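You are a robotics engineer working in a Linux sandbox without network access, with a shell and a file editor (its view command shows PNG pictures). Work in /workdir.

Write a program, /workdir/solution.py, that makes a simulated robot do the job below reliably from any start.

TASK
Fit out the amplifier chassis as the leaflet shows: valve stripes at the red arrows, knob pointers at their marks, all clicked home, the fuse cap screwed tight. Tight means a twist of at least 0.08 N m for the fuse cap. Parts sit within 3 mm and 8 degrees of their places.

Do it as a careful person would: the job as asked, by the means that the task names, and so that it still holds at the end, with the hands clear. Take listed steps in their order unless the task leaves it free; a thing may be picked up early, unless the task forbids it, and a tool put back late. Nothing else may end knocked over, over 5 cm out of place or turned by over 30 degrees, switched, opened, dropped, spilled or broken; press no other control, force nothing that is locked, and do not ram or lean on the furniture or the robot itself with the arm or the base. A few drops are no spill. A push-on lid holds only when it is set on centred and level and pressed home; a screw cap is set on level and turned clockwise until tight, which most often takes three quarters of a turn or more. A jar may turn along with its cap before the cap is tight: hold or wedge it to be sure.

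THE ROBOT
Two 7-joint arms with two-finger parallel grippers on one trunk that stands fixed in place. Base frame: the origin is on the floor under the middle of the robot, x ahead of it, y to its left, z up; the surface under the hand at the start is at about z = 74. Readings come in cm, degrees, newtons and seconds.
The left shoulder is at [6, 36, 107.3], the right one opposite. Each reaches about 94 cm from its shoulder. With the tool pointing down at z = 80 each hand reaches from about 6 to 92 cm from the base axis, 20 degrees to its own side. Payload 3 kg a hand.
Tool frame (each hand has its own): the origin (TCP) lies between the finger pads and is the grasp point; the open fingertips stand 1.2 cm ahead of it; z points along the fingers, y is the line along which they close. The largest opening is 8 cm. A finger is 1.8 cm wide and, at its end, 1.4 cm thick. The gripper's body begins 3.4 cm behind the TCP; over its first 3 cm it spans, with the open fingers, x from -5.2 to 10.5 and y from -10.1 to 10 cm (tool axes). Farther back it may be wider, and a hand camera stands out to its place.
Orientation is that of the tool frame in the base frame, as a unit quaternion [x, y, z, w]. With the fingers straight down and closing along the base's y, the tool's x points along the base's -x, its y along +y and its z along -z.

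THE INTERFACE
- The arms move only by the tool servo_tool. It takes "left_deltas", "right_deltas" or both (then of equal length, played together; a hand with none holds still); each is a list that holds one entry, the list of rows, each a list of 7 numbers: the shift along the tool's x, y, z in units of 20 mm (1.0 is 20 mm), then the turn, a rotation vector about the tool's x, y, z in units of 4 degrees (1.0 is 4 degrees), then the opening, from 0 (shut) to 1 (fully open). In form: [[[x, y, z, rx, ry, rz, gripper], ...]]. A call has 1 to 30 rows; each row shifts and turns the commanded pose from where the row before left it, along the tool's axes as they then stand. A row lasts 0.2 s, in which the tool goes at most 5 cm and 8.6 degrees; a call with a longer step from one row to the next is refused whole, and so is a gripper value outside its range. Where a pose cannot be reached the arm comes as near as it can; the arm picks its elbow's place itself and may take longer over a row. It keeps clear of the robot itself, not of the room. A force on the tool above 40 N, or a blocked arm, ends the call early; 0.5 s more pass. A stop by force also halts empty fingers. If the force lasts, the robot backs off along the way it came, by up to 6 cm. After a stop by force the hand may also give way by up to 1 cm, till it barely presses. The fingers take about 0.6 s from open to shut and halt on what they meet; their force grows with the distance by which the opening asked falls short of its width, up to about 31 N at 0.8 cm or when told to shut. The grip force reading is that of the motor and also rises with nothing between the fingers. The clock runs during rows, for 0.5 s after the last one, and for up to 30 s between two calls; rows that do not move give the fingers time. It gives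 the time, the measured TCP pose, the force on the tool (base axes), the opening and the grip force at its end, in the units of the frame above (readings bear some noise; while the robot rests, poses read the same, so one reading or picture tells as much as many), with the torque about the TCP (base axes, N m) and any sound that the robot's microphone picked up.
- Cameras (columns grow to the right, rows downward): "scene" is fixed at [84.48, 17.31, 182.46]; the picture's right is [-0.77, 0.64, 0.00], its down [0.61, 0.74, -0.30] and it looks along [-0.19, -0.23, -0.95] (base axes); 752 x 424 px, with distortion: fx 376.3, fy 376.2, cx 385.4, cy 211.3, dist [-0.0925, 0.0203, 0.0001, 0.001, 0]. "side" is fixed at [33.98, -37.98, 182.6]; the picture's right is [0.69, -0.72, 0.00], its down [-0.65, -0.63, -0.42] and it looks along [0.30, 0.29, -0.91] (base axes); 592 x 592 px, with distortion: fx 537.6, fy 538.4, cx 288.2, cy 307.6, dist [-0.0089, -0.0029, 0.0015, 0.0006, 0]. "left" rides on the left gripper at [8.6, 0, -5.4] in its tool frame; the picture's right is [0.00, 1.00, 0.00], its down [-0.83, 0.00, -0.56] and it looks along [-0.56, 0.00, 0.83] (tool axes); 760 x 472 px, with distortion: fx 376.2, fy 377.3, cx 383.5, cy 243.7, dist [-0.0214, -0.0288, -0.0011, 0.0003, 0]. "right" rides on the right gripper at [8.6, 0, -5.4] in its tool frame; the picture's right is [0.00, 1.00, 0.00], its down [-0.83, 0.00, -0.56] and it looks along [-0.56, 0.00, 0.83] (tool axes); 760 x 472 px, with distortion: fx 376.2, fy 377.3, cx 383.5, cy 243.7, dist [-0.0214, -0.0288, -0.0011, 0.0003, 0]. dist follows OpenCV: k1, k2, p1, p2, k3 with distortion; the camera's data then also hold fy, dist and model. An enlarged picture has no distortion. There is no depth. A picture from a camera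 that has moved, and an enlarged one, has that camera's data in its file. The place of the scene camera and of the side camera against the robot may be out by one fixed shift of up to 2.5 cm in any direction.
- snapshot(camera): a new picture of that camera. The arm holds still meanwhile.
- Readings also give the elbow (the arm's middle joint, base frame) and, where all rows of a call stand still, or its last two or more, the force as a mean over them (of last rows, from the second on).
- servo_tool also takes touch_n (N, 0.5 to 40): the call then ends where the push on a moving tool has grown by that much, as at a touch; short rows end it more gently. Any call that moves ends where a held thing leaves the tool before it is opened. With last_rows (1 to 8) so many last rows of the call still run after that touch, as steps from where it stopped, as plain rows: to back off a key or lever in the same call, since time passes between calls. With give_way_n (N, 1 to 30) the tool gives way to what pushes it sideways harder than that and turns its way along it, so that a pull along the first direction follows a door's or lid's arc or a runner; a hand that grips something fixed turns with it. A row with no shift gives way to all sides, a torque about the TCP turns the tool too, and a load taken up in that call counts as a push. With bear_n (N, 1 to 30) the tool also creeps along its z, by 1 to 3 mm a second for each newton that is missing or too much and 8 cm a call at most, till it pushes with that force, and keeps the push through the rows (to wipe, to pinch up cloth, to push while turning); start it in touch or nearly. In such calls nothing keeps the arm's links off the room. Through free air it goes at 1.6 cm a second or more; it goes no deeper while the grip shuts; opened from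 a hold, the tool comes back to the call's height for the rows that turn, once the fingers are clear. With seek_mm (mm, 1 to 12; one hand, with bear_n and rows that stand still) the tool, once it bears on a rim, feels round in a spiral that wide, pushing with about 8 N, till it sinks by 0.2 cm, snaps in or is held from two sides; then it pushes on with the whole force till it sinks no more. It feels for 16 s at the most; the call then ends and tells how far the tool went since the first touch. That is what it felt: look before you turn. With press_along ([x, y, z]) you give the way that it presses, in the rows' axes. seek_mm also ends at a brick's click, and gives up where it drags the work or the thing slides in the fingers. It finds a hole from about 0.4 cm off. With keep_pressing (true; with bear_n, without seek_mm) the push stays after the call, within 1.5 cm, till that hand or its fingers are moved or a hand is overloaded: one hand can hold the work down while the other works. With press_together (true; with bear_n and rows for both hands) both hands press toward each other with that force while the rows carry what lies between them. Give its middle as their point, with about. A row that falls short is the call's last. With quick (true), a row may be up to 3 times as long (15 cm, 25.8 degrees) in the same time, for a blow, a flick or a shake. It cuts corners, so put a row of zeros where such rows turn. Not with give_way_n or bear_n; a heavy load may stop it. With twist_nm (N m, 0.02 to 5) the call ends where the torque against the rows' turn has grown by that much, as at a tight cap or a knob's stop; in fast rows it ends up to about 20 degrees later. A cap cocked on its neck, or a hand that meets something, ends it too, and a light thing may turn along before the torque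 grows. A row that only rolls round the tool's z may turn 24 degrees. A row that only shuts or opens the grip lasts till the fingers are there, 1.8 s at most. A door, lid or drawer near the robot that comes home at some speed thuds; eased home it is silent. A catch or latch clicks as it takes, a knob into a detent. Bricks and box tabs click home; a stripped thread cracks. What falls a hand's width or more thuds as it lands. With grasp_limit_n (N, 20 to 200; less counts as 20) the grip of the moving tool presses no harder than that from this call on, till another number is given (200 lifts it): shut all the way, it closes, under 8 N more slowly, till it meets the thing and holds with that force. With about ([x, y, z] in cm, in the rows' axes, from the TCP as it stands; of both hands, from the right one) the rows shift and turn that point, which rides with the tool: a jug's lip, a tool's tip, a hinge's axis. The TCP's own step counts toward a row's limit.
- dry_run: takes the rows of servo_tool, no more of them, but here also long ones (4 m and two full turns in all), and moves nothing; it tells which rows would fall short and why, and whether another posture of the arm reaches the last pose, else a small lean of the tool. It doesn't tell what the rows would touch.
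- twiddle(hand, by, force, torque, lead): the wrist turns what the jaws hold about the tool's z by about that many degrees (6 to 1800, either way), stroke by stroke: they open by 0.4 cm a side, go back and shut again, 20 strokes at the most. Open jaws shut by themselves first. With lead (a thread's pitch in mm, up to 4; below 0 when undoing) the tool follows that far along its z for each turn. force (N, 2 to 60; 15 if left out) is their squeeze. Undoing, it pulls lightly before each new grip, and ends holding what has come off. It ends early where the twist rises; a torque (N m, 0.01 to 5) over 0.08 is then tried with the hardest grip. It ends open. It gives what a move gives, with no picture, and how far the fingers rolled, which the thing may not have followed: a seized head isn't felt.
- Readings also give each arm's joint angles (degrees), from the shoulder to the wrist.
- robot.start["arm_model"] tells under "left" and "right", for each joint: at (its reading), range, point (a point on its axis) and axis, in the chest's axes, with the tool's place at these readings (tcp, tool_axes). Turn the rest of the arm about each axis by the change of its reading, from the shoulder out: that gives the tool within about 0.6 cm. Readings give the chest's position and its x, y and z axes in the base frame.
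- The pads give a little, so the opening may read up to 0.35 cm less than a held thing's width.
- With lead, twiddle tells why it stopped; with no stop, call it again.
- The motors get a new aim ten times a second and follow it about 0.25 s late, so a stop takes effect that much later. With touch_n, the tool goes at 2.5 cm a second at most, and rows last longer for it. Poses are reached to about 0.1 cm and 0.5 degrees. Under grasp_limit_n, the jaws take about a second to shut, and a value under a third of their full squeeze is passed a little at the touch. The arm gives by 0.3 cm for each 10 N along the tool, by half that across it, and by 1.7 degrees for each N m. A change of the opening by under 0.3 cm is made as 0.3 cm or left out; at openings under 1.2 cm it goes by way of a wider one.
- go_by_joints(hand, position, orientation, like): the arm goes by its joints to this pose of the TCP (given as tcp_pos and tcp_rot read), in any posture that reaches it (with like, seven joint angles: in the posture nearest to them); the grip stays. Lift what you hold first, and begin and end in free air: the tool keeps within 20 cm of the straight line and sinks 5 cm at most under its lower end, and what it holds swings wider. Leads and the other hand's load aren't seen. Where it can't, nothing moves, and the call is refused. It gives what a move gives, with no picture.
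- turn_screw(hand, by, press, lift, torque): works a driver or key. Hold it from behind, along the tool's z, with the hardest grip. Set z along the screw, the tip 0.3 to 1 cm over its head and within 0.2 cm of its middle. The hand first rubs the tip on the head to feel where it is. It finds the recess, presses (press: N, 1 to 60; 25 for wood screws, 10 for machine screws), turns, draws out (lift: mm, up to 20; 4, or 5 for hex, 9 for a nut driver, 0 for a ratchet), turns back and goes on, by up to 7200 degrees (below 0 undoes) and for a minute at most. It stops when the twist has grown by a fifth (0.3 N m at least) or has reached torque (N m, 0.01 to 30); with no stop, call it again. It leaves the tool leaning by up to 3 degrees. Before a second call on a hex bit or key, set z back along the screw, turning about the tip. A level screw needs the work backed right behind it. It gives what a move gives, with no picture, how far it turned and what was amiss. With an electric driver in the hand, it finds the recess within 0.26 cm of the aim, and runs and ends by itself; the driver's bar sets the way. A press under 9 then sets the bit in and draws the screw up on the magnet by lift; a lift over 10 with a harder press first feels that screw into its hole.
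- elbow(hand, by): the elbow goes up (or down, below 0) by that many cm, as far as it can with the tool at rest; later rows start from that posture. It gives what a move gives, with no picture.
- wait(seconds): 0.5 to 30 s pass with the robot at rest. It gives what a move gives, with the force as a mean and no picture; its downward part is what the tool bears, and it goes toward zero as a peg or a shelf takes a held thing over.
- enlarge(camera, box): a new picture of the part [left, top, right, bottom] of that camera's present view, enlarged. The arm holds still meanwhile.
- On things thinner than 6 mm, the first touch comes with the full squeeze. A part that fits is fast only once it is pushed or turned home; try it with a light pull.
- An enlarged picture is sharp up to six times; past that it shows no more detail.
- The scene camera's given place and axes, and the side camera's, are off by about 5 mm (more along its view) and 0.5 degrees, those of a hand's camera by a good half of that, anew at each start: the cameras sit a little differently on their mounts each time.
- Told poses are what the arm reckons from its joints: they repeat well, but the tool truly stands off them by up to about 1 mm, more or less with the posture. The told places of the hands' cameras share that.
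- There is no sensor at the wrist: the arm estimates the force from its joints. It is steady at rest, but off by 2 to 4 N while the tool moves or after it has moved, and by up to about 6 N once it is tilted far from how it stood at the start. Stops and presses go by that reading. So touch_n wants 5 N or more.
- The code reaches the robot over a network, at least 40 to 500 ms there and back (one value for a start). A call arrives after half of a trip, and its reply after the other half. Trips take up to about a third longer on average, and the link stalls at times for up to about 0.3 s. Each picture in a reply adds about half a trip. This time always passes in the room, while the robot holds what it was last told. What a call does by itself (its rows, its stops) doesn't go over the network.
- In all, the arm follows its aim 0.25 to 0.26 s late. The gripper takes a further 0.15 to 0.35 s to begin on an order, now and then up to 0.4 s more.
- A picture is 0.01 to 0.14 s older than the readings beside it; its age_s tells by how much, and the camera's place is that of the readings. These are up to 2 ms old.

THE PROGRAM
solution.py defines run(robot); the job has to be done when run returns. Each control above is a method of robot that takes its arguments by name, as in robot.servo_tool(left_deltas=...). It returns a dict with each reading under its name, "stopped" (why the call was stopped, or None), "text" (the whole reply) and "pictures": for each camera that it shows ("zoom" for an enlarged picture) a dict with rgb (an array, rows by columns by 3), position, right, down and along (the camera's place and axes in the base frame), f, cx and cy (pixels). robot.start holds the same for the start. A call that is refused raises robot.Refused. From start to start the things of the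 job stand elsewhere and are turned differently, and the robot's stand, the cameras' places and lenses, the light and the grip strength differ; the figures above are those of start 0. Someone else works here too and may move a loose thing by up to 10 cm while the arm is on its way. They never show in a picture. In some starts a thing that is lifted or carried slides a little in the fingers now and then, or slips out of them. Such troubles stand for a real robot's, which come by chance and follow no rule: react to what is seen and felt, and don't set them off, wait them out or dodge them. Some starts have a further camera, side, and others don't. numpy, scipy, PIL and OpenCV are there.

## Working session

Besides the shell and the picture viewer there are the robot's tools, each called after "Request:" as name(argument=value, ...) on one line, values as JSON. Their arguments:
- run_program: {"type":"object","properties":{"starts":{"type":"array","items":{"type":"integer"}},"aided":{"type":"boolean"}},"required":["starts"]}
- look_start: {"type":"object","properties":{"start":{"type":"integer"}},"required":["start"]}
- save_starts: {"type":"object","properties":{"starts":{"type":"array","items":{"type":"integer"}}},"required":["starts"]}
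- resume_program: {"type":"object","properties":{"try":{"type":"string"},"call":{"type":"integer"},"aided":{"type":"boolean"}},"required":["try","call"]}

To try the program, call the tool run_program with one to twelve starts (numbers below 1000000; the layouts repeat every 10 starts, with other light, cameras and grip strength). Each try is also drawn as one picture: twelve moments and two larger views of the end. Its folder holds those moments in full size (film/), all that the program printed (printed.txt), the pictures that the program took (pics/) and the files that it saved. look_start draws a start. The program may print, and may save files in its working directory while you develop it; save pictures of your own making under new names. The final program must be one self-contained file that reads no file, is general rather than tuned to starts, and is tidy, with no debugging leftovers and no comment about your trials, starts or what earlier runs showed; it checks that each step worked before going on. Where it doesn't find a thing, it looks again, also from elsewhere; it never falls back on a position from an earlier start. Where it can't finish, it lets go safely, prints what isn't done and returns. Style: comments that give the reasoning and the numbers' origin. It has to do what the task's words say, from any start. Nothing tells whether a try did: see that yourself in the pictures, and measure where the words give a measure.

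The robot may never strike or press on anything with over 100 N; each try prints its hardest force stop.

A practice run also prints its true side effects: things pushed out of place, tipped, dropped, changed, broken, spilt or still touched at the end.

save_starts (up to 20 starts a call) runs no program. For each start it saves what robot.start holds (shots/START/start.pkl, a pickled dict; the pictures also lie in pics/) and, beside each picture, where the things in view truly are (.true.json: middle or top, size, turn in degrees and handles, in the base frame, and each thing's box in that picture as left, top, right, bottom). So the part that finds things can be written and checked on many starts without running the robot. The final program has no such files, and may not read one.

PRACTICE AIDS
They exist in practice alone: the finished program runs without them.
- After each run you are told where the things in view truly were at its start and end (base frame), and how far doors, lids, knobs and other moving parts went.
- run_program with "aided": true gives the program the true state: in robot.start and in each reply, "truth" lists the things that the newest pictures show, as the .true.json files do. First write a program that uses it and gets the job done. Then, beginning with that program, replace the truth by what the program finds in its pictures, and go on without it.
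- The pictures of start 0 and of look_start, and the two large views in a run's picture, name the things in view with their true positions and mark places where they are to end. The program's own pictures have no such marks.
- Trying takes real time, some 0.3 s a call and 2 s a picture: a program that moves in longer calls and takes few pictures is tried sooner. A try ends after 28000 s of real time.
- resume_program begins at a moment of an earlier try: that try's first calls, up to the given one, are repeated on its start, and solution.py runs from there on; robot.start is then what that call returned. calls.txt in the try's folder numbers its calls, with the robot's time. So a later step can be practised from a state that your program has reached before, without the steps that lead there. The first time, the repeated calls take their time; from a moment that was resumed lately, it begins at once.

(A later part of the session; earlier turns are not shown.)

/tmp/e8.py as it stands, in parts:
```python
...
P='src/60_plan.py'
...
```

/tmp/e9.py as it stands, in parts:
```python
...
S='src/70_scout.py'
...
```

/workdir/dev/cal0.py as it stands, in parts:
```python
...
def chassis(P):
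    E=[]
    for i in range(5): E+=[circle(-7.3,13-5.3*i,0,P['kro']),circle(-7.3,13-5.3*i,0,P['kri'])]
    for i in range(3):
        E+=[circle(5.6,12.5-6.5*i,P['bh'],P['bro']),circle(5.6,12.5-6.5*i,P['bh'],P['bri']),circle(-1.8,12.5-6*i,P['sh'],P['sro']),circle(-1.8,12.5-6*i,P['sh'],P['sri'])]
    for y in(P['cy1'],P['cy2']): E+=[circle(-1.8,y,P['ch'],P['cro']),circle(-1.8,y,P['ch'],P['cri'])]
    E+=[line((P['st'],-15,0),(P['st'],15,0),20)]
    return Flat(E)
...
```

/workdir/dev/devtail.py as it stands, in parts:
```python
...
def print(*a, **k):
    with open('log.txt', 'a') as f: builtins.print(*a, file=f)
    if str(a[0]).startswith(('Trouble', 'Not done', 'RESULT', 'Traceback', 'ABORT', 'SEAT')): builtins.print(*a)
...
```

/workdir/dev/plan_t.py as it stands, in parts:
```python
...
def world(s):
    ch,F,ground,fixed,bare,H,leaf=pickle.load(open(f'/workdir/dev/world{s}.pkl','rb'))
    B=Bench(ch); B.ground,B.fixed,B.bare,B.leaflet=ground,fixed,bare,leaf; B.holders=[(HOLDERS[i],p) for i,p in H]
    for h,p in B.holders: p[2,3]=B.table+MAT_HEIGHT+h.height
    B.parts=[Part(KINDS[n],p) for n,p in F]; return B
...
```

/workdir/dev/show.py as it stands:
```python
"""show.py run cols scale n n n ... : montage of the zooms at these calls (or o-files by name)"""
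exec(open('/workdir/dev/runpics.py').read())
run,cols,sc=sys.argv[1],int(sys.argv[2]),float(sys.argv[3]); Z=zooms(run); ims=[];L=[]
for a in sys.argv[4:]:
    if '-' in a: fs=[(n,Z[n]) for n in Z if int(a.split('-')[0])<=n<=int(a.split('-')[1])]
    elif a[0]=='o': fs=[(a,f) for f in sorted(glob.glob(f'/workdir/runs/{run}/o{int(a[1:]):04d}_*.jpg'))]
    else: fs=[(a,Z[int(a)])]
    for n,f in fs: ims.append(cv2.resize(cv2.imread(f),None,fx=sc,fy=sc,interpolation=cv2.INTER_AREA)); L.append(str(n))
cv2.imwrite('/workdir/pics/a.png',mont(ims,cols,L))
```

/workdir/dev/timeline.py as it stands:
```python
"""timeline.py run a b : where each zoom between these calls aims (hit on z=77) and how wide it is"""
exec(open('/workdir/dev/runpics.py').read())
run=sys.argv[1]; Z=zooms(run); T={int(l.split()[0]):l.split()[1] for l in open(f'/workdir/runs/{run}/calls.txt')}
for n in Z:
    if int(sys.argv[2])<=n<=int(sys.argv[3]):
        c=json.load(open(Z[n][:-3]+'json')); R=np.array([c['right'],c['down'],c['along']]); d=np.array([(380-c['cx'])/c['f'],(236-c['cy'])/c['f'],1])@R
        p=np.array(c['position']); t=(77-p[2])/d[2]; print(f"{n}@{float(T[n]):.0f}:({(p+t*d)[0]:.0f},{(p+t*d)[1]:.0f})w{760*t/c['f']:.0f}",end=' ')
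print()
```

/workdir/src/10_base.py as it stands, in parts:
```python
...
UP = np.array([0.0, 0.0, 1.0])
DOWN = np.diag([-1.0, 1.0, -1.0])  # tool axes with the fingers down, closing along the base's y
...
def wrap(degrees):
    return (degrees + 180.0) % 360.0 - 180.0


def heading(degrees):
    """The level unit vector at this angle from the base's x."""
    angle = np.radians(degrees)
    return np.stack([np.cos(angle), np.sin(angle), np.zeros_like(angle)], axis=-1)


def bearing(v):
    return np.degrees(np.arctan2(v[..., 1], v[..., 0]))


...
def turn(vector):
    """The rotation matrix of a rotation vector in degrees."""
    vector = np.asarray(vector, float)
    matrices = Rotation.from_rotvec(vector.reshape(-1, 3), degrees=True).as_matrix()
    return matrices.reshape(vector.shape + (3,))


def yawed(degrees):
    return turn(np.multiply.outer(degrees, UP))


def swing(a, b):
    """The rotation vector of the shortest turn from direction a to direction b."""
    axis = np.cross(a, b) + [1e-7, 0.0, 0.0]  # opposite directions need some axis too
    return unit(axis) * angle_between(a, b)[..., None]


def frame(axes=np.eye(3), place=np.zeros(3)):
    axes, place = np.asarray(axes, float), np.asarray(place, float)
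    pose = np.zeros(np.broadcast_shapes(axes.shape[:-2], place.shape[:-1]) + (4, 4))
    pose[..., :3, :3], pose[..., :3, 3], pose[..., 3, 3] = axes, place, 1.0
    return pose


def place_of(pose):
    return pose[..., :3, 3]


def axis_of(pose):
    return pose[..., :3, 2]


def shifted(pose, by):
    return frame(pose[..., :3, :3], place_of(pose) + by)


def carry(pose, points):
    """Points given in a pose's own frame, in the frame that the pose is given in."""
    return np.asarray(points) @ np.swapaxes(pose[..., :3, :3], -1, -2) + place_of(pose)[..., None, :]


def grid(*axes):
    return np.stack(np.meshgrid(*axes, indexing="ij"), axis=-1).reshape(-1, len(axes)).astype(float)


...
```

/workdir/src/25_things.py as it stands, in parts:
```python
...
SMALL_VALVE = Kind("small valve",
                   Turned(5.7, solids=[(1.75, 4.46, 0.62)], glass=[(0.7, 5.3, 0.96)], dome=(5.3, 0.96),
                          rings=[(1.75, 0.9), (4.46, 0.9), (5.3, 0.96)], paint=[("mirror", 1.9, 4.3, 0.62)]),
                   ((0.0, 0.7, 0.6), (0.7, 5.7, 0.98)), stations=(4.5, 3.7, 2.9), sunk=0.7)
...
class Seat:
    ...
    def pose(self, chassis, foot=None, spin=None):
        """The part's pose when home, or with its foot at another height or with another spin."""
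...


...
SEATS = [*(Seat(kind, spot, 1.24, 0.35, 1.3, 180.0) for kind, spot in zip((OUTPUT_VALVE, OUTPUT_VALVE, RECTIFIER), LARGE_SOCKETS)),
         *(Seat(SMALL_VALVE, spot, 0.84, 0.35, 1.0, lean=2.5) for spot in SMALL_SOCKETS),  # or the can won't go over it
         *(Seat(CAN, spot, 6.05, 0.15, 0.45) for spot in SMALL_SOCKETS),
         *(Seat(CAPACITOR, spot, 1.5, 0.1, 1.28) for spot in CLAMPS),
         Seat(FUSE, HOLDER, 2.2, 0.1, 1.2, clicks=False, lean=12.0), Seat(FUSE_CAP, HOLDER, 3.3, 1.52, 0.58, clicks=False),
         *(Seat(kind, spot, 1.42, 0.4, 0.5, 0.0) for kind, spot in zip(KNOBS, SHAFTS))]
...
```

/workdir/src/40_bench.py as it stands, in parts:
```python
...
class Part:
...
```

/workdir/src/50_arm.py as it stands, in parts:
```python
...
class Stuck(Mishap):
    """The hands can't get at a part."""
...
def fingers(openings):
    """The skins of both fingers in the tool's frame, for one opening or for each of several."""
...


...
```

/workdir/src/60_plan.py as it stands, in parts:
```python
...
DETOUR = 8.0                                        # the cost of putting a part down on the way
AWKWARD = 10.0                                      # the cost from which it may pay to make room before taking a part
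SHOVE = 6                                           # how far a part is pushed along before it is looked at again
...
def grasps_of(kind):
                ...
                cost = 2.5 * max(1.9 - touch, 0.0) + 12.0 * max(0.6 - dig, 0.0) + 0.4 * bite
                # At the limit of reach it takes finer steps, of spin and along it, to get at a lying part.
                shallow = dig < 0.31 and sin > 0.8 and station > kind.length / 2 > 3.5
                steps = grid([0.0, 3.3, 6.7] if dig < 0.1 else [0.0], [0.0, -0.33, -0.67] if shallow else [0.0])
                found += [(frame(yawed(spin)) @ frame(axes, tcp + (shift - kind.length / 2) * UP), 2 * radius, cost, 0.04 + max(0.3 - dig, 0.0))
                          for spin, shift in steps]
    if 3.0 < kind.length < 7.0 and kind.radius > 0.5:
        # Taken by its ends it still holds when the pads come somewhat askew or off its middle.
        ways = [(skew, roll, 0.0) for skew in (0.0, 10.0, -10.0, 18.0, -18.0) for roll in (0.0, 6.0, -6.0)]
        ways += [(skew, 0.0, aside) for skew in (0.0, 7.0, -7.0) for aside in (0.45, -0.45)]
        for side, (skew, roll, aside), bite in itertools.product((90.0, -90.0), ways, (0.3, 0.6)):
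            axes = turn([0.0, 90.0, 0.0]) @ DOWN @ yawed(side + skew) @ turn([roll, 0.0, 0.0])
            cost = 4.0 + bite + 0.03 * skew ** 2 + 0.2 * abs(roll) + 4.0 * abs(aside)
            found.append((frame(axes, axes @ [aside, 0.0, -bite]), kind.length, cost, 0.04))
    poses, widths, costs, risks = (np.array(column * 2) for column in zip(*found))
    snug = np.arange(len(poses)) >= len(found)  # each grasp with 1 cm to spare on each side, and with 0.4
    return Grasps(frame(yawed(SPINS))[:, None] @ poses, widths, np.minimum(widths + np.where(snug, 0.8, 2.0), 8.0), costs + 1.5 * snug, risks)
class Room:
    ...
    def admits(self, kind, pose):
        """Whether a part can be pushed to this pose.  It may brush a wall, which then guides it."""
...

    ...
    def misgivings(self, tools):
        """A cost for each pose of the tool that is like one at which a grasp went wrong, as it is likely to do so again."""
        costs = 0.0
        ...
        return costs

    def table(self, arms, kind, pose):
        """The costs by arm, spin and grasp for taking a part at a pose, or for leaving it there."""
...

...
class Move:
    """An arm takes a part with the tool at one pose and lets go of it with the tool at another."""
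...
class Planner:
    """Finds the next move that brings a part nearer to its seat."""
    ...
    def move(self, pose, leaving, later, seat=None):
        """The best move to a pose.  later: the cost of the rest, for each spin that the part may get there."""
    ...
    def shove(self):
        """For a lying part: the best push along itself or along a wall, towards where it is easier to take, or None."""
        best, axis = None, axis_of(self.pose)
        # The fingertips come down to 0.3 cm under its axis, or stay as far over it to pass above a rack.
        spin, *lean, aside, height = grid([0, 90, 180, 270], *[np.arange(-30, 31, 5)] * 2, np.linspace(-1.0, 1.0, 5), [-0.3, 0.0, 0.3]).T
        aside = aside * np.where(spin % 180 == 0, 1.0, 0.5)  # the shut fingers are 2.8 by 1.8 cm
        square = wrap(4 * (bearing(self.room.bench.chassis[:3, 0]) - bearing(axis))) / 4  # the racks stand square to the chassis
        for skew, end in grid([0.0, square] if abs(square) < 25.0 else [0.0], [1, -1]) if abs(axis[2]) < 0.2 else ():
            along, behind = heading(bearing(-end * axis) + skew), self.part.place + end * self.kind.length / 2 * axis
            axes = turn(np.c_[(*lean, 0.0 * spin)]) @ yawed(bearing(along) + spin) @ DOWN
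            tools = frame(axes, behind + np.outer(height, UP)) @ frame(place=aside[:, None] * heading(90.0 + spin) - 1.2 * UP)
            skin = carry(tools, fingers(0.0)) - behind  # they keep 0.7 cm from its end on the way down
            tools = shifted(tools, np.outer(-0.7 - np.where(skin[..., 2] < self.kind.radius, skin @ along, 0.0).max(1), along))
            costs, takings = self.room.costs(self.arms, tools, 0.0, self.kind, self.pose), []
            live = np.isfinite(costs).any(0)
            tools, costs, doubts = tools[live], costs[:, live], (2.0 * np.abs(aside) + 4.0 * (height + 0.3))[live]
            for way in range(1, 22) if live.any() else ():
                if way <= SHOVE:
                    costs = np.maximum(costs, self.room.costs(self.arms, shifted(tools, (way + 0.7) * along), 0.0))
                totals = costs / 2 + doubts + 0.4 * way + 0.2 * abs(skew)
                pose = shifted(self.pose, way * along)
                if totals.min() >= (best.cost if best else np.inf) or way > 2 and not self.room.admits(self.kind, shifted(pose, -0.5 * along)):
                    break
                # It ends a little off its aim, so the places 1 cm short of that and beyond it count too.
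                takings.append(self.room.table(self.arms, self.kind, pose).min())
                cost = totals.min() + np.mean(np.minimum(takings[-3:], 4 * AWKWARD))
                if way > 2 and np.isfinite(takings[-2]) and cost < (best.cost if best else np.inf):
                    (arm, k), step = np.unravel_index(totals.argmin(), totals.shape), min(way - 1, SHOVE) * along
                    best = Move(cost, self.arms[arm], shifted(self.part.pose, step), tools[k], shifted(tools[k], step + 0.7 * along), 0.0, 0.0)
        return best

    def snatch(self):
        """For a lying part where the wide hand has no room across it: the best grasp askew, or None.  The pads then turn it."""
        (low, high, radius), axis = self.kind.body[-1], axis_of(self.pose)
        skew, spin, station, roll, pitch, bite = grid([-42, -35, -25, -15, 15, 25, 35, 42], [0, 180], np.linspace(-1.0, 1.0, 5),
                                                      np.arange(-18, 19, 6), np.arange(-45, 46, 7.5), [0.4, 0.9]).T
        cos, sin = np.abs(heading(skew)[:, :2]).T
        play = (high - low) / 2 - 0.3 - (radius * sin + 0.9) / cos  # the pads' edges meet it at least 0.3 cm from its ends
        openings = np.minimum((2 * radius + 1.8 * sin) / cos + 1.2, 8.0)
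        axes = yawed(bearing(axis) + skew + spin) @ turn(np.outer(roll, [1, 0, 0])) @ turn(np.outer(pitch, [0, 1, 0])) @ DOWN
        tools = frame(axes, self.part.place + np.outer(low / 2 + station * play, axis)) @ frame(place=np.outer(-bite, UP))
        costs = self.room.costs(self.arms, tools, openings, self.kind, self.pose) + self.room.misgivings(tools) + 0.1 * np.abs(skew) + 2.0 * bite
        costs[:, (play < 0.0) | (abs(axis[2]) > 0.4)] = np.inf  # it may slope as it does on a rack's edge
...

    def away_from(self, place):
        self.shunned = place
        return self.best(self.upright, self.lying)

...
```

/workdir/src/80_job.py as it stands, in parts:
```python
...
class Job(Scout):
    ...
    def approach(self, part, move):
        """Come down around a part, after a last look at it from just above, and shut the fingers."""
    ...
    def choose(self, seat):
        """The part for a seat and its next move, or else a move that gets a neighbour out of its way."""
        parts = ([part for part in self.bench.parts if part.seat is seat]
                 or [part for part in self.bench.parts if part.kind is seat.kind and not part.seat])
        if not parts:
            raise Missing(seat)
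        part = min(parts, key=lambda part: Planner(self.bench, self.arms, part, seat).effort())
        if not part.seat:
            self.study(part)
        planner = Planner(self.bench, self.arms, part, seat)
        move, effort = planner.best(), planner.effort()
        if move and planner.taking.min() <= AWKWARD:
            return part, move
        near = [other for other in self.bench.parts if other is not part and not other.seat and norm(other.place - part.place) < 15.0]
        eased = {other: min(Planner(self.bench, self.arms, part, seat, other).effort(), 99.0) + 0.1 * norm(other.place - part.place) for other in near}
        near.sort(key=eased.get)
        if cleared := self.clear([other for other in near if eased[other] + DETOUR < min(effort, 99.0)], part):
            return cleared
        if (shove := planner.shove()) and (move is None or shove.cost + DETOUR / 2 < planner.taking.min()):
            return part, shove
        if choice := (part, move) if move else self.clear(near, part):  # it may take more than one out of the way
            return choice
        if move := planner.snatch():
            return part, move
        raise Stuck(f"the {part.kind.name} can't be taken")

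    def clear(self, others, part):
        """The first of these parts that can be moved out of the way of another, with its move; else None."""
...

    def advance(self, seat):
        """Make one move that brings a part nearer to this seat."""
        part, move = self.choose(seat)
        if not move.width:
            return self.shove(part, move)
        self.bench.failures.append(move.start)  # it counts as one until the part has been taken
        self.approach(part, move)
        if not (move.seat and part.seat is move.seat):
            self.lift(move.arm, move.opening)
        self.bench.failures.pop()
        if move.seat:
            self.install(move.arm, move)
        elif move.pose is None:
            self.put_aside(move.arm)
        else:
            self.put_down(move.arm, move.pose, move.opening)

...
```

Request:
run_program(starts=[135,136,137,138,139], aided=false)

```text
start 135: the program ran to its end; ended at 2175 s after 775 calls; force stops 0; side effects: none; picture: runs/049_start135/film.png
truly, at the start (base frame, cm): amplifier chassis middle [71.5, 9.0, 80.1], turned -90.0 degrees; glass fuse middle [71.0, -30.0, 76.4], turned -90.0 degrees; small valve middle [71.0, 46.0, 78.1], turned -90.0 degrees; screening can middle [81.5, -14.0, 78.0], turned -90.0 degrees; small valve middle [71.0, 39.0, 78.1], turned -90.0 degrees; screening can middle [81.5, -21.0, 78.0], turned -90.0 degrees; small valve middle [70.5, 27.1, 75.8], turned -158.0 degrees; screening can middle [81.5, -28.0, 78.0], turned -90.0 degrees; output valve middle [80.0, 39.0, 79.7], turned -65.0 degrees; output valve middle [85.0, 33.0, 76.3], turned -91.0 degrees; rectifier valve middle [80.0, 46.0, 78.9], turned -55.0 degrees; filter capacitor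 middle [69.5, -42.7, 75.8], turned 86.0 degrees; filter capacitor middle [70.3, -15.0, 76.5], turned 4.0 degrees; red pointer knob middle [63.0, -24.4, 75.7], turned -154.0 degrees; blue pointer knob middle [59.5, 31.9, 75.7], turned 30.0 degrees; green pointer knob middle [56.9, 51.4, 75.7], turned 76.0 degrees
truly, at the end (base frame, cm): amplifier chassis middle [71.5, 9.0, 80.1], turned -90.0 degrees; glass fuse middle [63.9, -4.6, 81.0], turned -110.0 degrees; small valve middle [69.7, 15.5, 82.5], turned 30.0 degrees; screening can middle [69.7, 9.5, 82.7], turned -110.0 degrees; small valve middle [69.7, 21.5, 82.4], turned -1.0 degrees; screening can middle [69.7, 15.5, 82.7], turned -110.0 degrees; small valve middle [69.7, 9.5, 82.5], turned -140.0 degrees; screening can middle [69.7, 21.5, 82.7], turned -87.0 degrees; output valve middle [77.1, 21.5, 84.3], turned -90.0 degrees; output valve middle [77.1, 15.0, 84.2], turned -90.0 degrees; rectifier valve middle [77.0, 8.5, 83.5], turned -89.0 degrees; filter capacitor middle [69.6, -3.5, 82.3], turned 129.0 degrees; filter capacitor middle [69.6, 3.2, 82.3], turned 23.0 degrees; red pointer knob middle [64.2, 22.0, 80.6], turned -89.0 degrees; blue pointer knob middle [64.2, 16.7, 80.6], turned -90.0 degrees; green pointer knob middle [64.2, 11.4, 80.6], turned -90.0 degrees

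start 136: the program ran to its end; ended at 2386 s after 912 calls; force stops 0; side effects: none; picture: runs/049_start136/film.png
truly, at the start (base frame, cm): amplifier chassis middle [71.5, -11.0, 80.1], turned -90.0 degrees; glass fuse middle [71.0, -50.0, 76.4], turned -90.0 degrees; small valve middle [71.0, 26.0, 78.1], turned -90.0 degrees; screening can middle [83.0, -38.4, 76.2], turned -9.0 degrees; small valve middle [71.0, 19.0, 78.1], turned -90.0 degrees; screening can middle [76.1, -38.7, 76.2], turned 100.0 degrees; small valve middle [71.0, 12.0, 78.1], turned -90.0 degrees; screening can middle [81.5, -48.0, 78.0], turned -90.0 degrees; output valve middle [80.0, 19.0, 79.7], turned -65.0 degrees; output valve middle [75.2, 12.3, 76.3], turned -174.0 degrees; rectifier valve middle [80.0, 26.0, 78.9], turned -55.0 degrees; filter capacitor middle [67.5, -32.4, 76.6], turned 86.0 degrees; filter capacitor middle [68.9, -39.1, 76.6], turned 174.0 degrees; red pointer knob middle [64.7, -42.4, 75.7], turned 127.0 degrees; blue pointer knob middle [57.7, 9.6, 75.7], turned -55.0 degrees; green pointer knob middle [58.4, 23.7, 75.7], turned -120.0 degrees
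truly, at the end (base frame, cm): amplifier chassis middle [71.5, -11.0, 80.1], turned -90.0 degrees; glass fuse middle [63.9, -24.5, 81.0], turned -150.0 degrees; small valve middle [69.7, -4.5, 82.5], turned 52.0 degrees; screening can middle [69.7, -10.5, 82.7], turned -126.0 degrees; small valve middle [69.6, 1.5, 82.5], turned -180.0 degrees; screening can middle [69.7, -4.5, 82.7], turned 146.0 degrees; small valve middle [69.7, -10.5, 82.5], turned -149.0 degrees; screening can middle [69.7, 1.5, 82.7], turned -88.0 degrees; output valve middle [77.0, 1.5, 84.3], turned -91.0 degrees; output valve middle [77.1, -5.0, 84.3], turned -90.0 degrees; rectifier valve middle [77.1, -11.5, 83.5], turned -90.0 degrees; filter capacitor middle [69.6, -23.5, 82.3], turned -45.0 degrees; filter capacitor middle [69.6, -16.9, 82.3], turned 108.0 degrees; red pointer knob middle [64.1, 2.0, 80.6], turned -90.0 degrees; blue pointer knob middle [64.2, -3.3, 80.6], turned -90.0 degrees; green pointer knob middle [64.2, -8.6, 80.6], turned -90.0 degrees
Trouble: the blue knob isn't where it was.

start 137: the program ran to its end; ended at 2218 s after 766 calls; force stops 0; side effects: none; picture: runs/049_start137/film.png
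truly, at the start (base frame, cm): amplifier chassis middle [71.5, -11.0, 80.1], turned -90.0 degrees; glass fuse middle [71.0, -50.0, 76.4], turned -90.0 degrees; small valve middle [71.0, 26.0, 78.1], turned -90.0 degrees; screening can middle [81.5, -34.0, 78.0], turned -90.0 degrees; small valve middle [71.0, 19.0, 78.1], turned -90.0 degrees; screening can middle [81.5, -41.0, 78.0], turned -90.0 degrees; small valve middle [71.0, 12.0, 78.1], turned -90.0 degrees; screening can middle [76.0, -35.3, 76.2], turned 30.0 degrees; output valve middle [80.0, 19.0, 79.7], turned -65.0 degrees; output valve middle [80.0, 12.0, 79.7], turned -110.0 degrees; rectifier valve middle [80.0, 26.0, 78.9], turned -55.0 degrees; filter capacitor middle [53.3, -36.5, 76.2], turned -136.0 degrees; filter capacitor middle [69.9, -44.4, 76.6], turned 90.0 degrees; red pointer knob middle [61.6, -43.8, 75.7], turned 175.0 degrees; blue pointer knob middle [59.6, 14.6, 75.7], turned -13.0 degrees; green pointer knob middle [60.0, 28.2, 75.7], turned -174.0 degrees
truly, at the end (base frame, cm): amplifier chassis middle [71.4, -11.0, 80.1], turned -90.0 degrees; glass fuse middle [63.9, -24.5, 81.0], turned -90.0 degrees; small valve middle [69.6, -4.5, 82.5], turned -160.0 degrees; screening can middle [69.6, -4.5, 82.7], turned 170.0 degrees; small valve middle [69.6, 1.5, 82.5], turned -180.0 degrees; screening can middle [69.6, 1.5, 82.7], turned -179.0 degrees; small valve middle [69.6, -10.5, 82.5], turned 11.0 degrees; screening can middle [69.6, -10.5, 82.7], turned -62.0 degrees; output valve middle [77.0, 1.5, 84.3], turned -91.0 degrees; output valve middle [77.0, -5.0, 84.3], turned -90.0 degrees; rectifier valve middle [77.0, -11.5, 83.5], turned -90.0 degrees; filter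 capacitor middle [69.6, -16.9, 82.4], turned -95.0 degrees; filter capacitor middle [69.6, -23.5, 82.3], turned -100.0 degrees; red pointer knob middle [64.1, 2.0, 80.6], turned -90.0 degrees; blue pointer knob middle [64.1, -3.3, 80.6], turned -90.0 degrees; green pointer knob middle [64.1, -8.6, 80.6], turned -90.0 degrees

start 138: the program ran to its end; ended at 2152 s after 772 calls; force stops 0; side effects: none; picture: runs/049_start138/film.png
truly, at the start (base frame, cm): amplifier chassis middle [71.5, -6.0, 80.1], turned -90.0 degrees; glass fuse middle [71.0, -45.0, 76.4], turned -90.0 degrees; small valve middle [71.0, 31.0, 78.1], turned -90.0 degrees; screening can middle [83.1, -29.0, 76.2], turned -179.0 degrees; small valve middle [71.0, 24.0, 78.1], turned -90.0 degrees; screening can middle [76.9, -31.5, 76.2], turned 39.0 degrees; small valve middle [71.2, 11.7, 75.8], turned -107.0 degrees; screening can middle [81.5, -43.0, 78.0], turned -90.0 degrees; output valve middle [80.0, 24.0, 79.7], turned -65.0 degrees; output valve middle [80.0, 17.0, 79.7], turned -110.0 degrees; rectifier valve middle [80.0, 31.0, 78.9], turned -55.0 degrees; filter capacitor middle [71.8, -25.6, 76.6], turned 3.0 degrees; filter capacitor middle [65.6, -30.3, 76.6], turned 12.0 degrees; red pointer knob middle [64.3, -40.1, 75.7], turned 166.0 degrees; blue pointer knob middle [60.3, 15.7, 75.7], turned 28.0 degrees; green pointer knob middle [51.1, 31.8, 74.9], turned -2.0 degrees
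truly, at the end (base frame, cm): amplifier chassis middle [71.5, -6.0, 80.1], turned -90.0 degrees; small valve middle [69.7, 6.5, 82.4], turned 171.0 degrees; screening can middle [69.7, -5.5, 82.7], turned -28.0 degrees; small valve middle [69.7, 0.5, 82.4], turned 90.0 degrees; screening can middle [69.7, 0.5, 82.7], turned 117.0 degrees; small valve middle [69.7, -5.5, 82.4], turned -174.0 degrees; screening can middle [69.7, 6.5, 82.7], turned -79.0 degrees; output valve middle [77.0, 6.5, 84.3], turned -90.0 degrees; output valve middle [77.0, 0.1, 84.3], turned -90.0 degrees; rectifier valve middle [77.1, -6.5, 83.5], turned -90.0 degrees; filter capacitor middle [69.6, -11.8, 82.3], turned 161.0 degrees; filter capacitor middle [69.6, -18.4, 82.3], turned -42.0 degrees; red pointer knob middle [64.2, 7.0, 80.6], turned -89.0 degrees; blue pointer knob middle [64.2, 1.7, 80.6], turned -90.0 degrees; green pointer knob middle [64.2, -3.6, 80.6], turned -91.0 degrees; yellow pointer knob middle [64.2, -8.9, 80.6], turned -90.0 degrees

start 139: the program ran to its end; ended at 2338 s after 822 calls; force stops 0; side effects: none; picture: runs/049_start139/film.png
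truly, at the start (base frame, cm): amplifier chassis middle [71.5, -11.0, 80.1], turned -90.0 degrees; glass fuse middle [71.0, -50.0, 76.4], turned -90.0 degrees; small valve middle [71.0, 26.0, 78.1], turned -90.0 degrees; screening can middle [81.5, -34.0, 78.0], turned -90.0 degrees; small valve middle [71.0, 19.0, 78.1], turned -90.0 degrees; screening can middle [76.7, -38.3, 76.2], turned 93.0 degrees; small valve middle [75.3, 12.2, 75.8], turned 99.0 degrees; screening can middle [81.5, -48.0, 78.0], turned -90.0 degrees; output valve middle [80.0, 19.0, 79.7], turned -65.0 degrees; output valve middle [80.0, 12.0, 79.7], turned -110.0 degrees; rectifier valve middle [80.0, 26.0, 78.9], turned -55.0 degrees; filter capacitor middle [44.6, -33.3, 75.8], turned -23.0 degrees; filter capacitor middle [71.0, -45.8, 76.5], turned 18.0 degrees; red pointer knob middle [61.2, -44.6, 75.7], turned -114.0 degrees; blue pointer knob middle [53.6, 12.2, 74.9], turned -83.0 degrees; green pointer knob middle [59.0, 27.1, 75.7], turned 36.0 degrees
truly, at the end (base frame, cm): amplifier chassis middle [71.5, -11.0, 80.1], turned -90.0 degrees; glass fuse middle [63.8, -24.5, 81.0], turned -89.0 degrees; small valve middle [69.6, -4.5, 82.5], turned -140.0 degrees; screening can middle [69.7, -4.5, 82.7], turned 171.0 degrees; small valve middle [69.6, 1.5, 82.5], turned -91.0 degrees; screening can middle [76.8, -37.7, 76.2], turned 83.0 degrees; small valve middle [75.5, 17.7, 75.8], turned 153.0 degrees; screening can middle [69.7, 1.5, 82.7], turned -87.0 degrees; output valve middle [77.0, 1.6, 84.3], turned -91.0 degrees; output valve middle [77.0, -4.9, 84.3], turned -90.0 degrees; rectifier valve middle [77.0, -11.5, 83.5], turned -90.0 degrees; filter capacitor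 middle [69.5, -16.8, 82.3], turned 174.0 degrees; filter capacitor middle [69.6, -23.4, 82.3], turned 127.0 degrees; red pointer knob middle [64.2, 2.0, 80.6], turned -89.0 degrees; blue pointer knob middle [64.2, -3.3, 80.6], turned -90.0 degrees; green pointer knob middle [64.2, -8.6, 80.6], turned -90.0 degrees
Trouble: the small valve can't be taken.
Trouble: the filter capacitor or something next to it is in the fingers' way.
Trouble: the small valve can't be taken.
Trouble: the small valve can't be taken.
Not done: step 6, the small valve.
Not done: step 9, the screening can.
```

```bash
cd /workdir && export OMP_NUM_THREADS=1 && python3 dev/timeline.py 049_start139 90 340 2>&1 | fold -w 200
```

```text
90@245:(82,18)w20 92@251:(81,20)w20 94@259:(82,18)w19 100@272:(81,-4)w39 107@287:(80,-3)w25 109@293:(81,4)w25 111@298:(82,13)w20 113@305:(81,10)w20 115@310:(81,10)w19 121@324:(83,-10)w40 128@339:(82,-
9)w26 133@358:(80,-1)w25 137@375:(81,26)w18 139@381:(80,25)w18 141@388:(80,26)w15 147@402:(75,-12)w31 154@418:(75,-12)w20 156@425:(80,-16)w23 161@444:(79,-7)w22 163@450:(81,-12)w22 168@470:(72,19)w15 
170@476:(71,18)w15 172@482:(72,19)w13 178@494:(74,-2)w31 185@508:(73,-1)w18 187@514:(67,-1)w18 189@520:(71,26)w15 191@526:(71,26)w15 193@533:(71,26)w13 199@546:(67,-6)w29 206@560:(67,-6)w17 208@567:(7
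2,-8)w18 210@571:(75,13)w13 212@579:(76,12)w13 219@605:(75,19)w13 221@612:(76,18)w13 227@638:(82,-48)w16 229@643:(82,-47)w16 231@652:(82,-48)w14 237@667:(78,-5)w44 245@692:(73,-1)w19 247@699:(71,7)w21
 249@707:(82,-33)w16 251@714:(82,-34)w16 254@724:(81,-33)w14 260@738:(78,2)w43 272@779:(73,-1)w19 274@785:(67,-1)w20 276@792:(45,-34)w13 278@797:(46,-35)w12 280@807:(45,-33)w11 286@821:(46,-18)w14 291
@833:(45,-15)w14 296@851:(45,-15)w14 298@855:(45,-15)w12 305@872:(77,-13)w35 315@894:(74,-14)w19 317@900:(67,-12)w19 319@905:(66,-17)w18 321@912:(72,-46)w13 324@922:(71,-45)w13 327@942:(72,-46)w11 332
@955:(70,-47)w41 334@960:(70,-46)w42 336@964:(70,-46)w41 338@968:(70,-45)w42 
```

```bash
cd /workdir && export OMP_NUM_THREADS=1 && python3 dev/show.py 049_start139 2 0.8 210 212 219 221 && sed -n 212,226p runs/049_start139/calls.txt | tr '\n' ';'
```

```text
212 578.6 s enlarge;213 589.3 s servo_tool;214 592.9 s servo_tool;215 598.4 s servo_tool;216 599.6 s servo_tool;217 601.5 s servo_tool;218 605.0 s servo_tool;219 605.3 s enlarge;220 611.2 s servo_tool;221 611.5 s enlarge;222 621.7 s servo_tool;223 623.7 s servo_tool;224 624.7 s servo_tool;225 631.1 s go_by_joints;226 637.4 s servo_tool;
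```

View /workdir/pics/a.png

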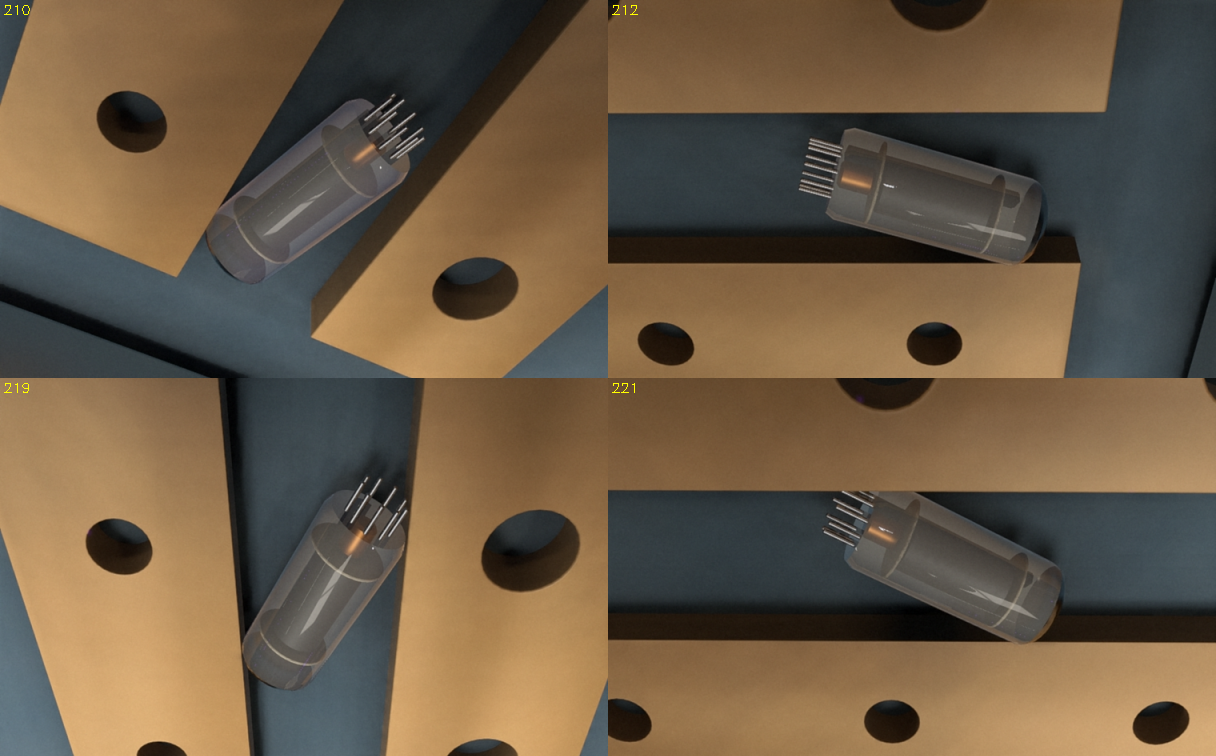

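```bash
cd /workdir && export OMP_NUM_THREADS=1 && cat > dev/mc5.py <<'EOF'
"""mc5.py world flip : the small valve in the gap between the racks, by place along it (rows) and skew (columns)"""
import sys; S=sys.argv[1:]; sys.argv=sys.argv[:1]
exec(open('/workdir/dev/mc3.py').read())
rng=np.random.default_rng(0)
YS=eval(os.environ.get('YS','[21.5,22.5,23.5,25,27,30,36]')); SK=eval(os.environ.get('SK','[-28,-22,-14,0,14,22,28]'))
for flip in map(int,S[1:]):
  print('world',S[0],'dome to chassis' if not flip else 'pins to chassis',SK)
  for y in YS:
    row=[]
    for skew in SK:
        B=world(int(S[0])); c=place_of(B.chassis); B.parts=[Part(s.kind,s.pose(B.chassis),s,True) for s in SEATS[:5]]
        free=max(1.9-0.98*np.cos(np.radians(skew))-2.05*abs(np.sin(np.radians(skew))),0)
        d=heading(-90.0+skew+180*flip)
        part=Part(SMALL_VALVE,frame(turn(swing(UP,d)),[c[0]+3.9-0.12*d[0]/0.47+free*rng.uniform(-1,1)+rng.normal()*0.08,c[1]+y,75.76])); B.parts.append(part)
        job=Job(R); job.bench=B; P=Planner(B,job.arms,part,SEATS[5])
        if np.isfinite(P.taking.min()): row.append(f'T{P.taking.min():.0f}')
        elif m:=P.shove(): row.append(f's{m.cost:.0f}{"+" if m.end[1,3]>m.start[1,3] else "-"}')
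        elif m:=P.snatch(): row.append(f'n{m.cost:.0f}')
        else: row.append('XXX')
    print(f'{y:5}',*[f'{r:>5}' for r in row],flush=True)
EOF
python3 dev/mc5.py 9 0 > /tmp/a.txt & python3 dev/mc5.py 9 1; wait; cat /tmp/a.txt
```

```text
world 9 pins to chassis [-28, -22, -14, 0, 14, 22, 28]
 21.5   XXX   XXX   XXX   XXX   XXX   XXX   XXX
 22.5   XXX  s20+  s17+  s14+  s17+  s21+   XXX
 23.5   XXX  s18+  s16+  s10+  s16+  s25+   XXX
   25   XXX   T13   T10    T8   T10   T13   XXX
   27   XXX   T13   T10    T9   T10   T13   XXX
   30   XXX   T10    T6    T5   T10   T13   XXX
   36   XXX   T10   T10    T9    T8   T15   XXX
world 9 dome to chassis [-28, -22, -14, 0, 14, 22, 28]
 21.5   XXX   XXX  s37-   XXX   XXX   XXX   XXX
 22.5  s38-  s24+  s17+  s14+  s17+  s22+   XXX
 23.5   XXX  s21+  s19+  s10+  s15+  s23+   XXX
   25   XXX   T13   T10    T8   T10   T13   XXX
   27   XXX   T13    T7    T9   T10   T13   XXX
   30   XXX   T10   T10    T5   T10   T10   XXX
   36   XXX   T13    T7    T9   T10   T13   XXX
```

```bash
cd /workdir && export OMP_NUM_THREADS=1 && python3 - <<'EOF'
s=open('src/60_plan.py').read()
s=s.replace("for skew in (0.0, 10.0, -10.0, 18.0, -18.0) for roll in (0.0, 6.0, -6.0)]","for skew in (0.0, 10.0, -10.0, 18.0, -18.0, 25.0, -25.0) for roll in (0.0, 6.0, -6.0)]")
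s=s.replace("if abs(square) < 25.0 else","if abs(square) < 35.0 else")
open('src/60_plan.py','w').write(s)
EOF
python3 dev/mc5.py 9 0 > /tmp/a.txt & python3 dev/mc5.py 9 1; wait; cat /tmp/a.txt
```

```text
world 9 pins to chassis [-28, -22, -14, 0, 14, 22, 28]
 21.5   XXX   XXX   XXX   XXX   XXX   XXX   XXX
 22.5  s22+  s20+  s17+  s14+  s17+  s21+  s30+
 23.5  s29+  s18+  s16+  s10+  s16+  s25+  s28+
   25   T18   T13   T10    T8   T10   T13   T18
   27   T18   T13   T10    T9   T10   T13   T18
   30   T14   T10    T6    T5   T10   T13   T14
   36   T14   T10   T10    T9    T8   T15   T18
world 9 dome to chassis [-28, -22, -14, 0, 14, 22, 28]
 21.5   XXX   XXX  s37-   XXX   XXX   XXX   XXX
 22.5  s26+  s24+  s17+  s14+  s17+  s22+  s27+
 23.5  s30+  s21+  s19+  s10+  s15+  s23+  s27+
   25   T18   T13   T10    T8   T10   T13   T18
   27   T18   T13    T7    T9   T10   T13   T18
   30   T18   T10   T10    T5   T10   T10   T14
   36   T14   T13    T7    T9   T10   T13   T14
```

```bash
cd /workdir && export OMP_NUM_THREADS=1 && python3 - <<'EOF'
s=open('src/60_plan.py').read()
old=s[s.index("        best, axis = None, axis_of(self.pose)\n"):s.index("    def away_from")]
new='''        best, axis = None, axis_of(self.pose)
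        spin, *lean, aside, pinch = grid([0, 90, 180, 270], *[np.arange(-30, 31, 5)] * 2, np.linspace(-1.0, 1.0, 5), [0.0, 0.5, 1.0]).T
        aside = aside * np.where(spin % 180 == 0, 1.0, 0.5)  # the shut fingers are 2.8 by 1.8 cm
        # The fingertips come down to 0.3 cm under its axis, with 0.7 cm to spare behind it.  At a pinch
        # they stay 0.3 cm over its axis, which lets them pass above a rack, and come twice as near.
        height, spare = 0.6 * pinch - 0.3, 0.7 - 0.35 * pinch
        square = wrap(4 * (bearing(self.room.bench.chassis[:3, 0]) - bearing(axis))) / 4  # the racks stand square to the chassis
        for skew, end in grid([0.0, square] if abs(square) < 35.0 else [0.0], [1, -1]) if abs(axis[2]) < 0.2 else ():
            along, behind = heading(bearing(-end * axis) + skew), self.part.place + end * self.kind.length / 2 * axis
            axes = turn(np.c_[(*lean, 0.0 * spin)]) @ yawed(bearing(along) + spin) @ DOWN
            tools = frame(axes, behind + np.outer(height, UP)) @ frame(place=aside[:, None] * heading(90.0 + spin) - 1.2 * UP)
            skin = carry(tools, fingers(0.0)) - behind
            tools = shifted(tools, -np.outer(np.where(skin[..., 2] < self.kind.radius, skin @ along, 0.0).max(1), along))  # just in touch
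            starts = shifted(tools, -np.outer(spare, along))
            costs = self.room.costs(self.arms, starts, 0.0, self.kind, self.pose)
            doubts = 2.0 * np.abs(aside) + 3.0 * pinch + 0.2 * abs(skew) + self.room.misgivings(starts)
            live, takings = np.isfinite(costs).any(0), [self.taking.min()]
            tools, starts, costs, doubts = tools[live], starts[live], costs[:, live], doubts[live]
            for way in range(1, 22) if live.any() else ():
                if way <= SHOVE:
                    costs = np.maximum(costs, self.room.costs(self.arms, shifted(tools, way * along), 0.0))
                totals = costs / 2 + doubts + 0.4 * way
                if totals.min() >= (best.cost if best else np.inf) or way > 1 and not self.room.admits(self.kind, shifted(self.pose, (way - 0.7) * along)):
                    break
                takings.append(self.room.table(self.arms, self.kind, shifted(self.pose, way * along)).min())
                if np.isinf(takings[-1]) and (snatch := self.snatch(way * along)):
                    takings[-1] = snatch.cost
                # It ends a little off its aim, so the places 1 cm short of that and beyond it count too.
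                cost = totals.min() + np.mean(np.minimum(takings[-3:], 4 * AWKWARD))
                if way > 1 and np.isfinite(takings[-2]) and cost < (best.cost if best else np.inf):
                    (arm, k), step = np.unravel_index(totals.argmin(), totals.shape), min(way - 1, SHOVE) * along
                    best = Move(cost, self.arms[arm], shifted(self.part.pose, step), starts[k], shifted(tools[k], step), 0.0, 0.0)
        return best

    def snatch(self, shift=np.zeros(3)):
        """For a lying part, shifted by that much: the best grasp that is askew or at its very end, or None.

        That only serves to get it into the open.  The pads turn it square as they shut.
        """
        (low, high, radius), pose, axis = self.kind.body[-1], shifted(self.pose, shift), axis_of(self.pose)
        skew, spin, station, roll, pitch, bite = grid([0, 15, -15, 25, -25, 35, -35, 42, -42], [0, 180], np.linspace(-1.0, 1.0, 7),
                                                      np.arange(-12, 13, 6), np.arange(-45, 46, 7.5), [0.4, 0.9]).T
        cos, sin = np.abs(heading(skew)[:, :2]).T
        play = (high - low) / 2 + 0.5 - (radius * sin + 0.9) / cos  # a pad's edge may lie 0.5 cm beyond its end
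        openings = np.minimum((2 * radius + 1.8 * sin) / cos + 1.2, 8.0)
        axes = yawed(bearing(axis) + skew + spin) @ turn(np.outer(roll, [1, 0, 0])) @ turn(np.outer(pitch, [0, 1, 0])) @ DOWN
        tools = frame(axes, place_of(pose) + np.outer(low / 2 + station * play, axis)) @ frame(place=np.outer(-bite, UP))
        costs = self.room.costs(self.arms, tools, openings, self.kind, pose) + self.room.misgivings(tools)
        costs += 1.5 * DETOUR + 0.1 * np.abs(skew) + 2.0 * (bite + np.abs(station))
        costs[:, (play < 0.0) | (abs(axis[2]) > 0.4)] = np.inf  # it may slope as it does on a rack's edge
        arm, k = np.unravel_index(costs.argmin(), costs.shape)
        return Move(costs.min(), self.arms[arm], None, tools[k], None, 2 * radius, openings[k]) if np.isfinite(costs.min()) else None

'''
open('src/60_plan.py','w').write(s.replace(old,new))
s=open('src/80_job.py').read()
old=s[s.index("        if (shove := planner.shove())"):s.index("        raise Stuck(")]
new='''        rough = min(filter(None, (planner.shove(), planner.snatch())), key=lambda move: move.cost, default=None)
        if rough and (move is None or rough.cost + DETOUR / 2 < planner.taking.min()):
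            return part, rough
        if choice := (part, move) if move else self.clear(near, part):  # it may take more than one out of the way
            return choice
'''
s=s.replace(old,new)
old=s[s.index("        if not move.width:\n"):s.index("        self.approach(part, move)\n")]
new='''        self.bench.failures.append(move.start)  # it counts as one until the part has been pushed or taken
        if not move.width:
            self.shove(part, move)
            self.bench.failures.pop()
            return
'''
s=s.replace(old,new)
open('src/80_job.py','w').write(s)
s=open('dev/mc5.py').read()
s=s.replace("        elif m:=P.shove(): row.append(f's{m.cost:.0f}{\"+\" if m.end[1,3]>m.start[1,3] else \"-\"}')\n        elif m:=P.snatch(): row.append(f'n{m.cost:.0f}')\n",
"        elif m:=min(filter(None,(P.shove(),P.snatch())),key=lambda m:m.cost,default=None): row.append(f'n{m.cost:.0f}' if m.width else f's{m.cost:.0f}{(m.pose-part.pose)[1,3]:+.0f}')\n").replace("{r:>5}","{r:>7}")
open('dev/mc5.py','w').write(s)
EOF
export YS='[19.3,20,20.5,21,21.5,22,22.5,23.5]' SK='[-28,-14,0,7,14,22]'; time (timeout 560 python3 dev/mc5.py 9 0 > /tmp/a.txt & timeout 560 python3 dev/mc5.py 9 1; wait); cat /tmp/a.txt
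```

```text
world 9 pins to chassis [-28, -14, 0, 7, 14, 22]
 19.3     XXX     n24     n22     XXX     n24     XXX
   20     XXX     XXX     XXX     XXX     XXX     XXX
 20.5     XXX   s36-1   s31-1   s39-1   s34-1     XXX
   21     XXX     XXX     XXX     XXX     XXX     XXX
 21.5   s31+5   s21+6   s32-2   s40-2   s19+6   s25+6
   22     XXX   s20+6   s14+6   s16+6   s19+6   s23+6
 22.5   s22+6   s17+6   s11+6   s16+6   s17+6   s20+6
 23.5   s28+3   s15+6   s12+5   s15+5   s15+6   s19+6
world 9 dome to chassis [-28, -14, 0, 7, 14, 22]
 19.3     n25     n23     T11     XXX     n23     n24
   20     XXX     n24     n22     XXX     n24     XXX
 20.5   s36-1   s33-1     n22   s39-1   s33-1   s34-1
   21   s36-2   s35-1   s28-1     XXX   s34-1     XXX
 21.5   s33+5   s23+5   s20-2   s37-2   s19+6   s27+5
   22   s29+6   s21+4   s14+6   s16+6   s20+4   s22+6
 22.5   s27+6   s19+4   s11+6   s16+6   s20+4   s22+6
 23.5   s23+6   s18+6   s12+5   s15+5   s17+6   s21+6
real	4m7.704s
user	7m18.034s
sys	0m39.974s
```

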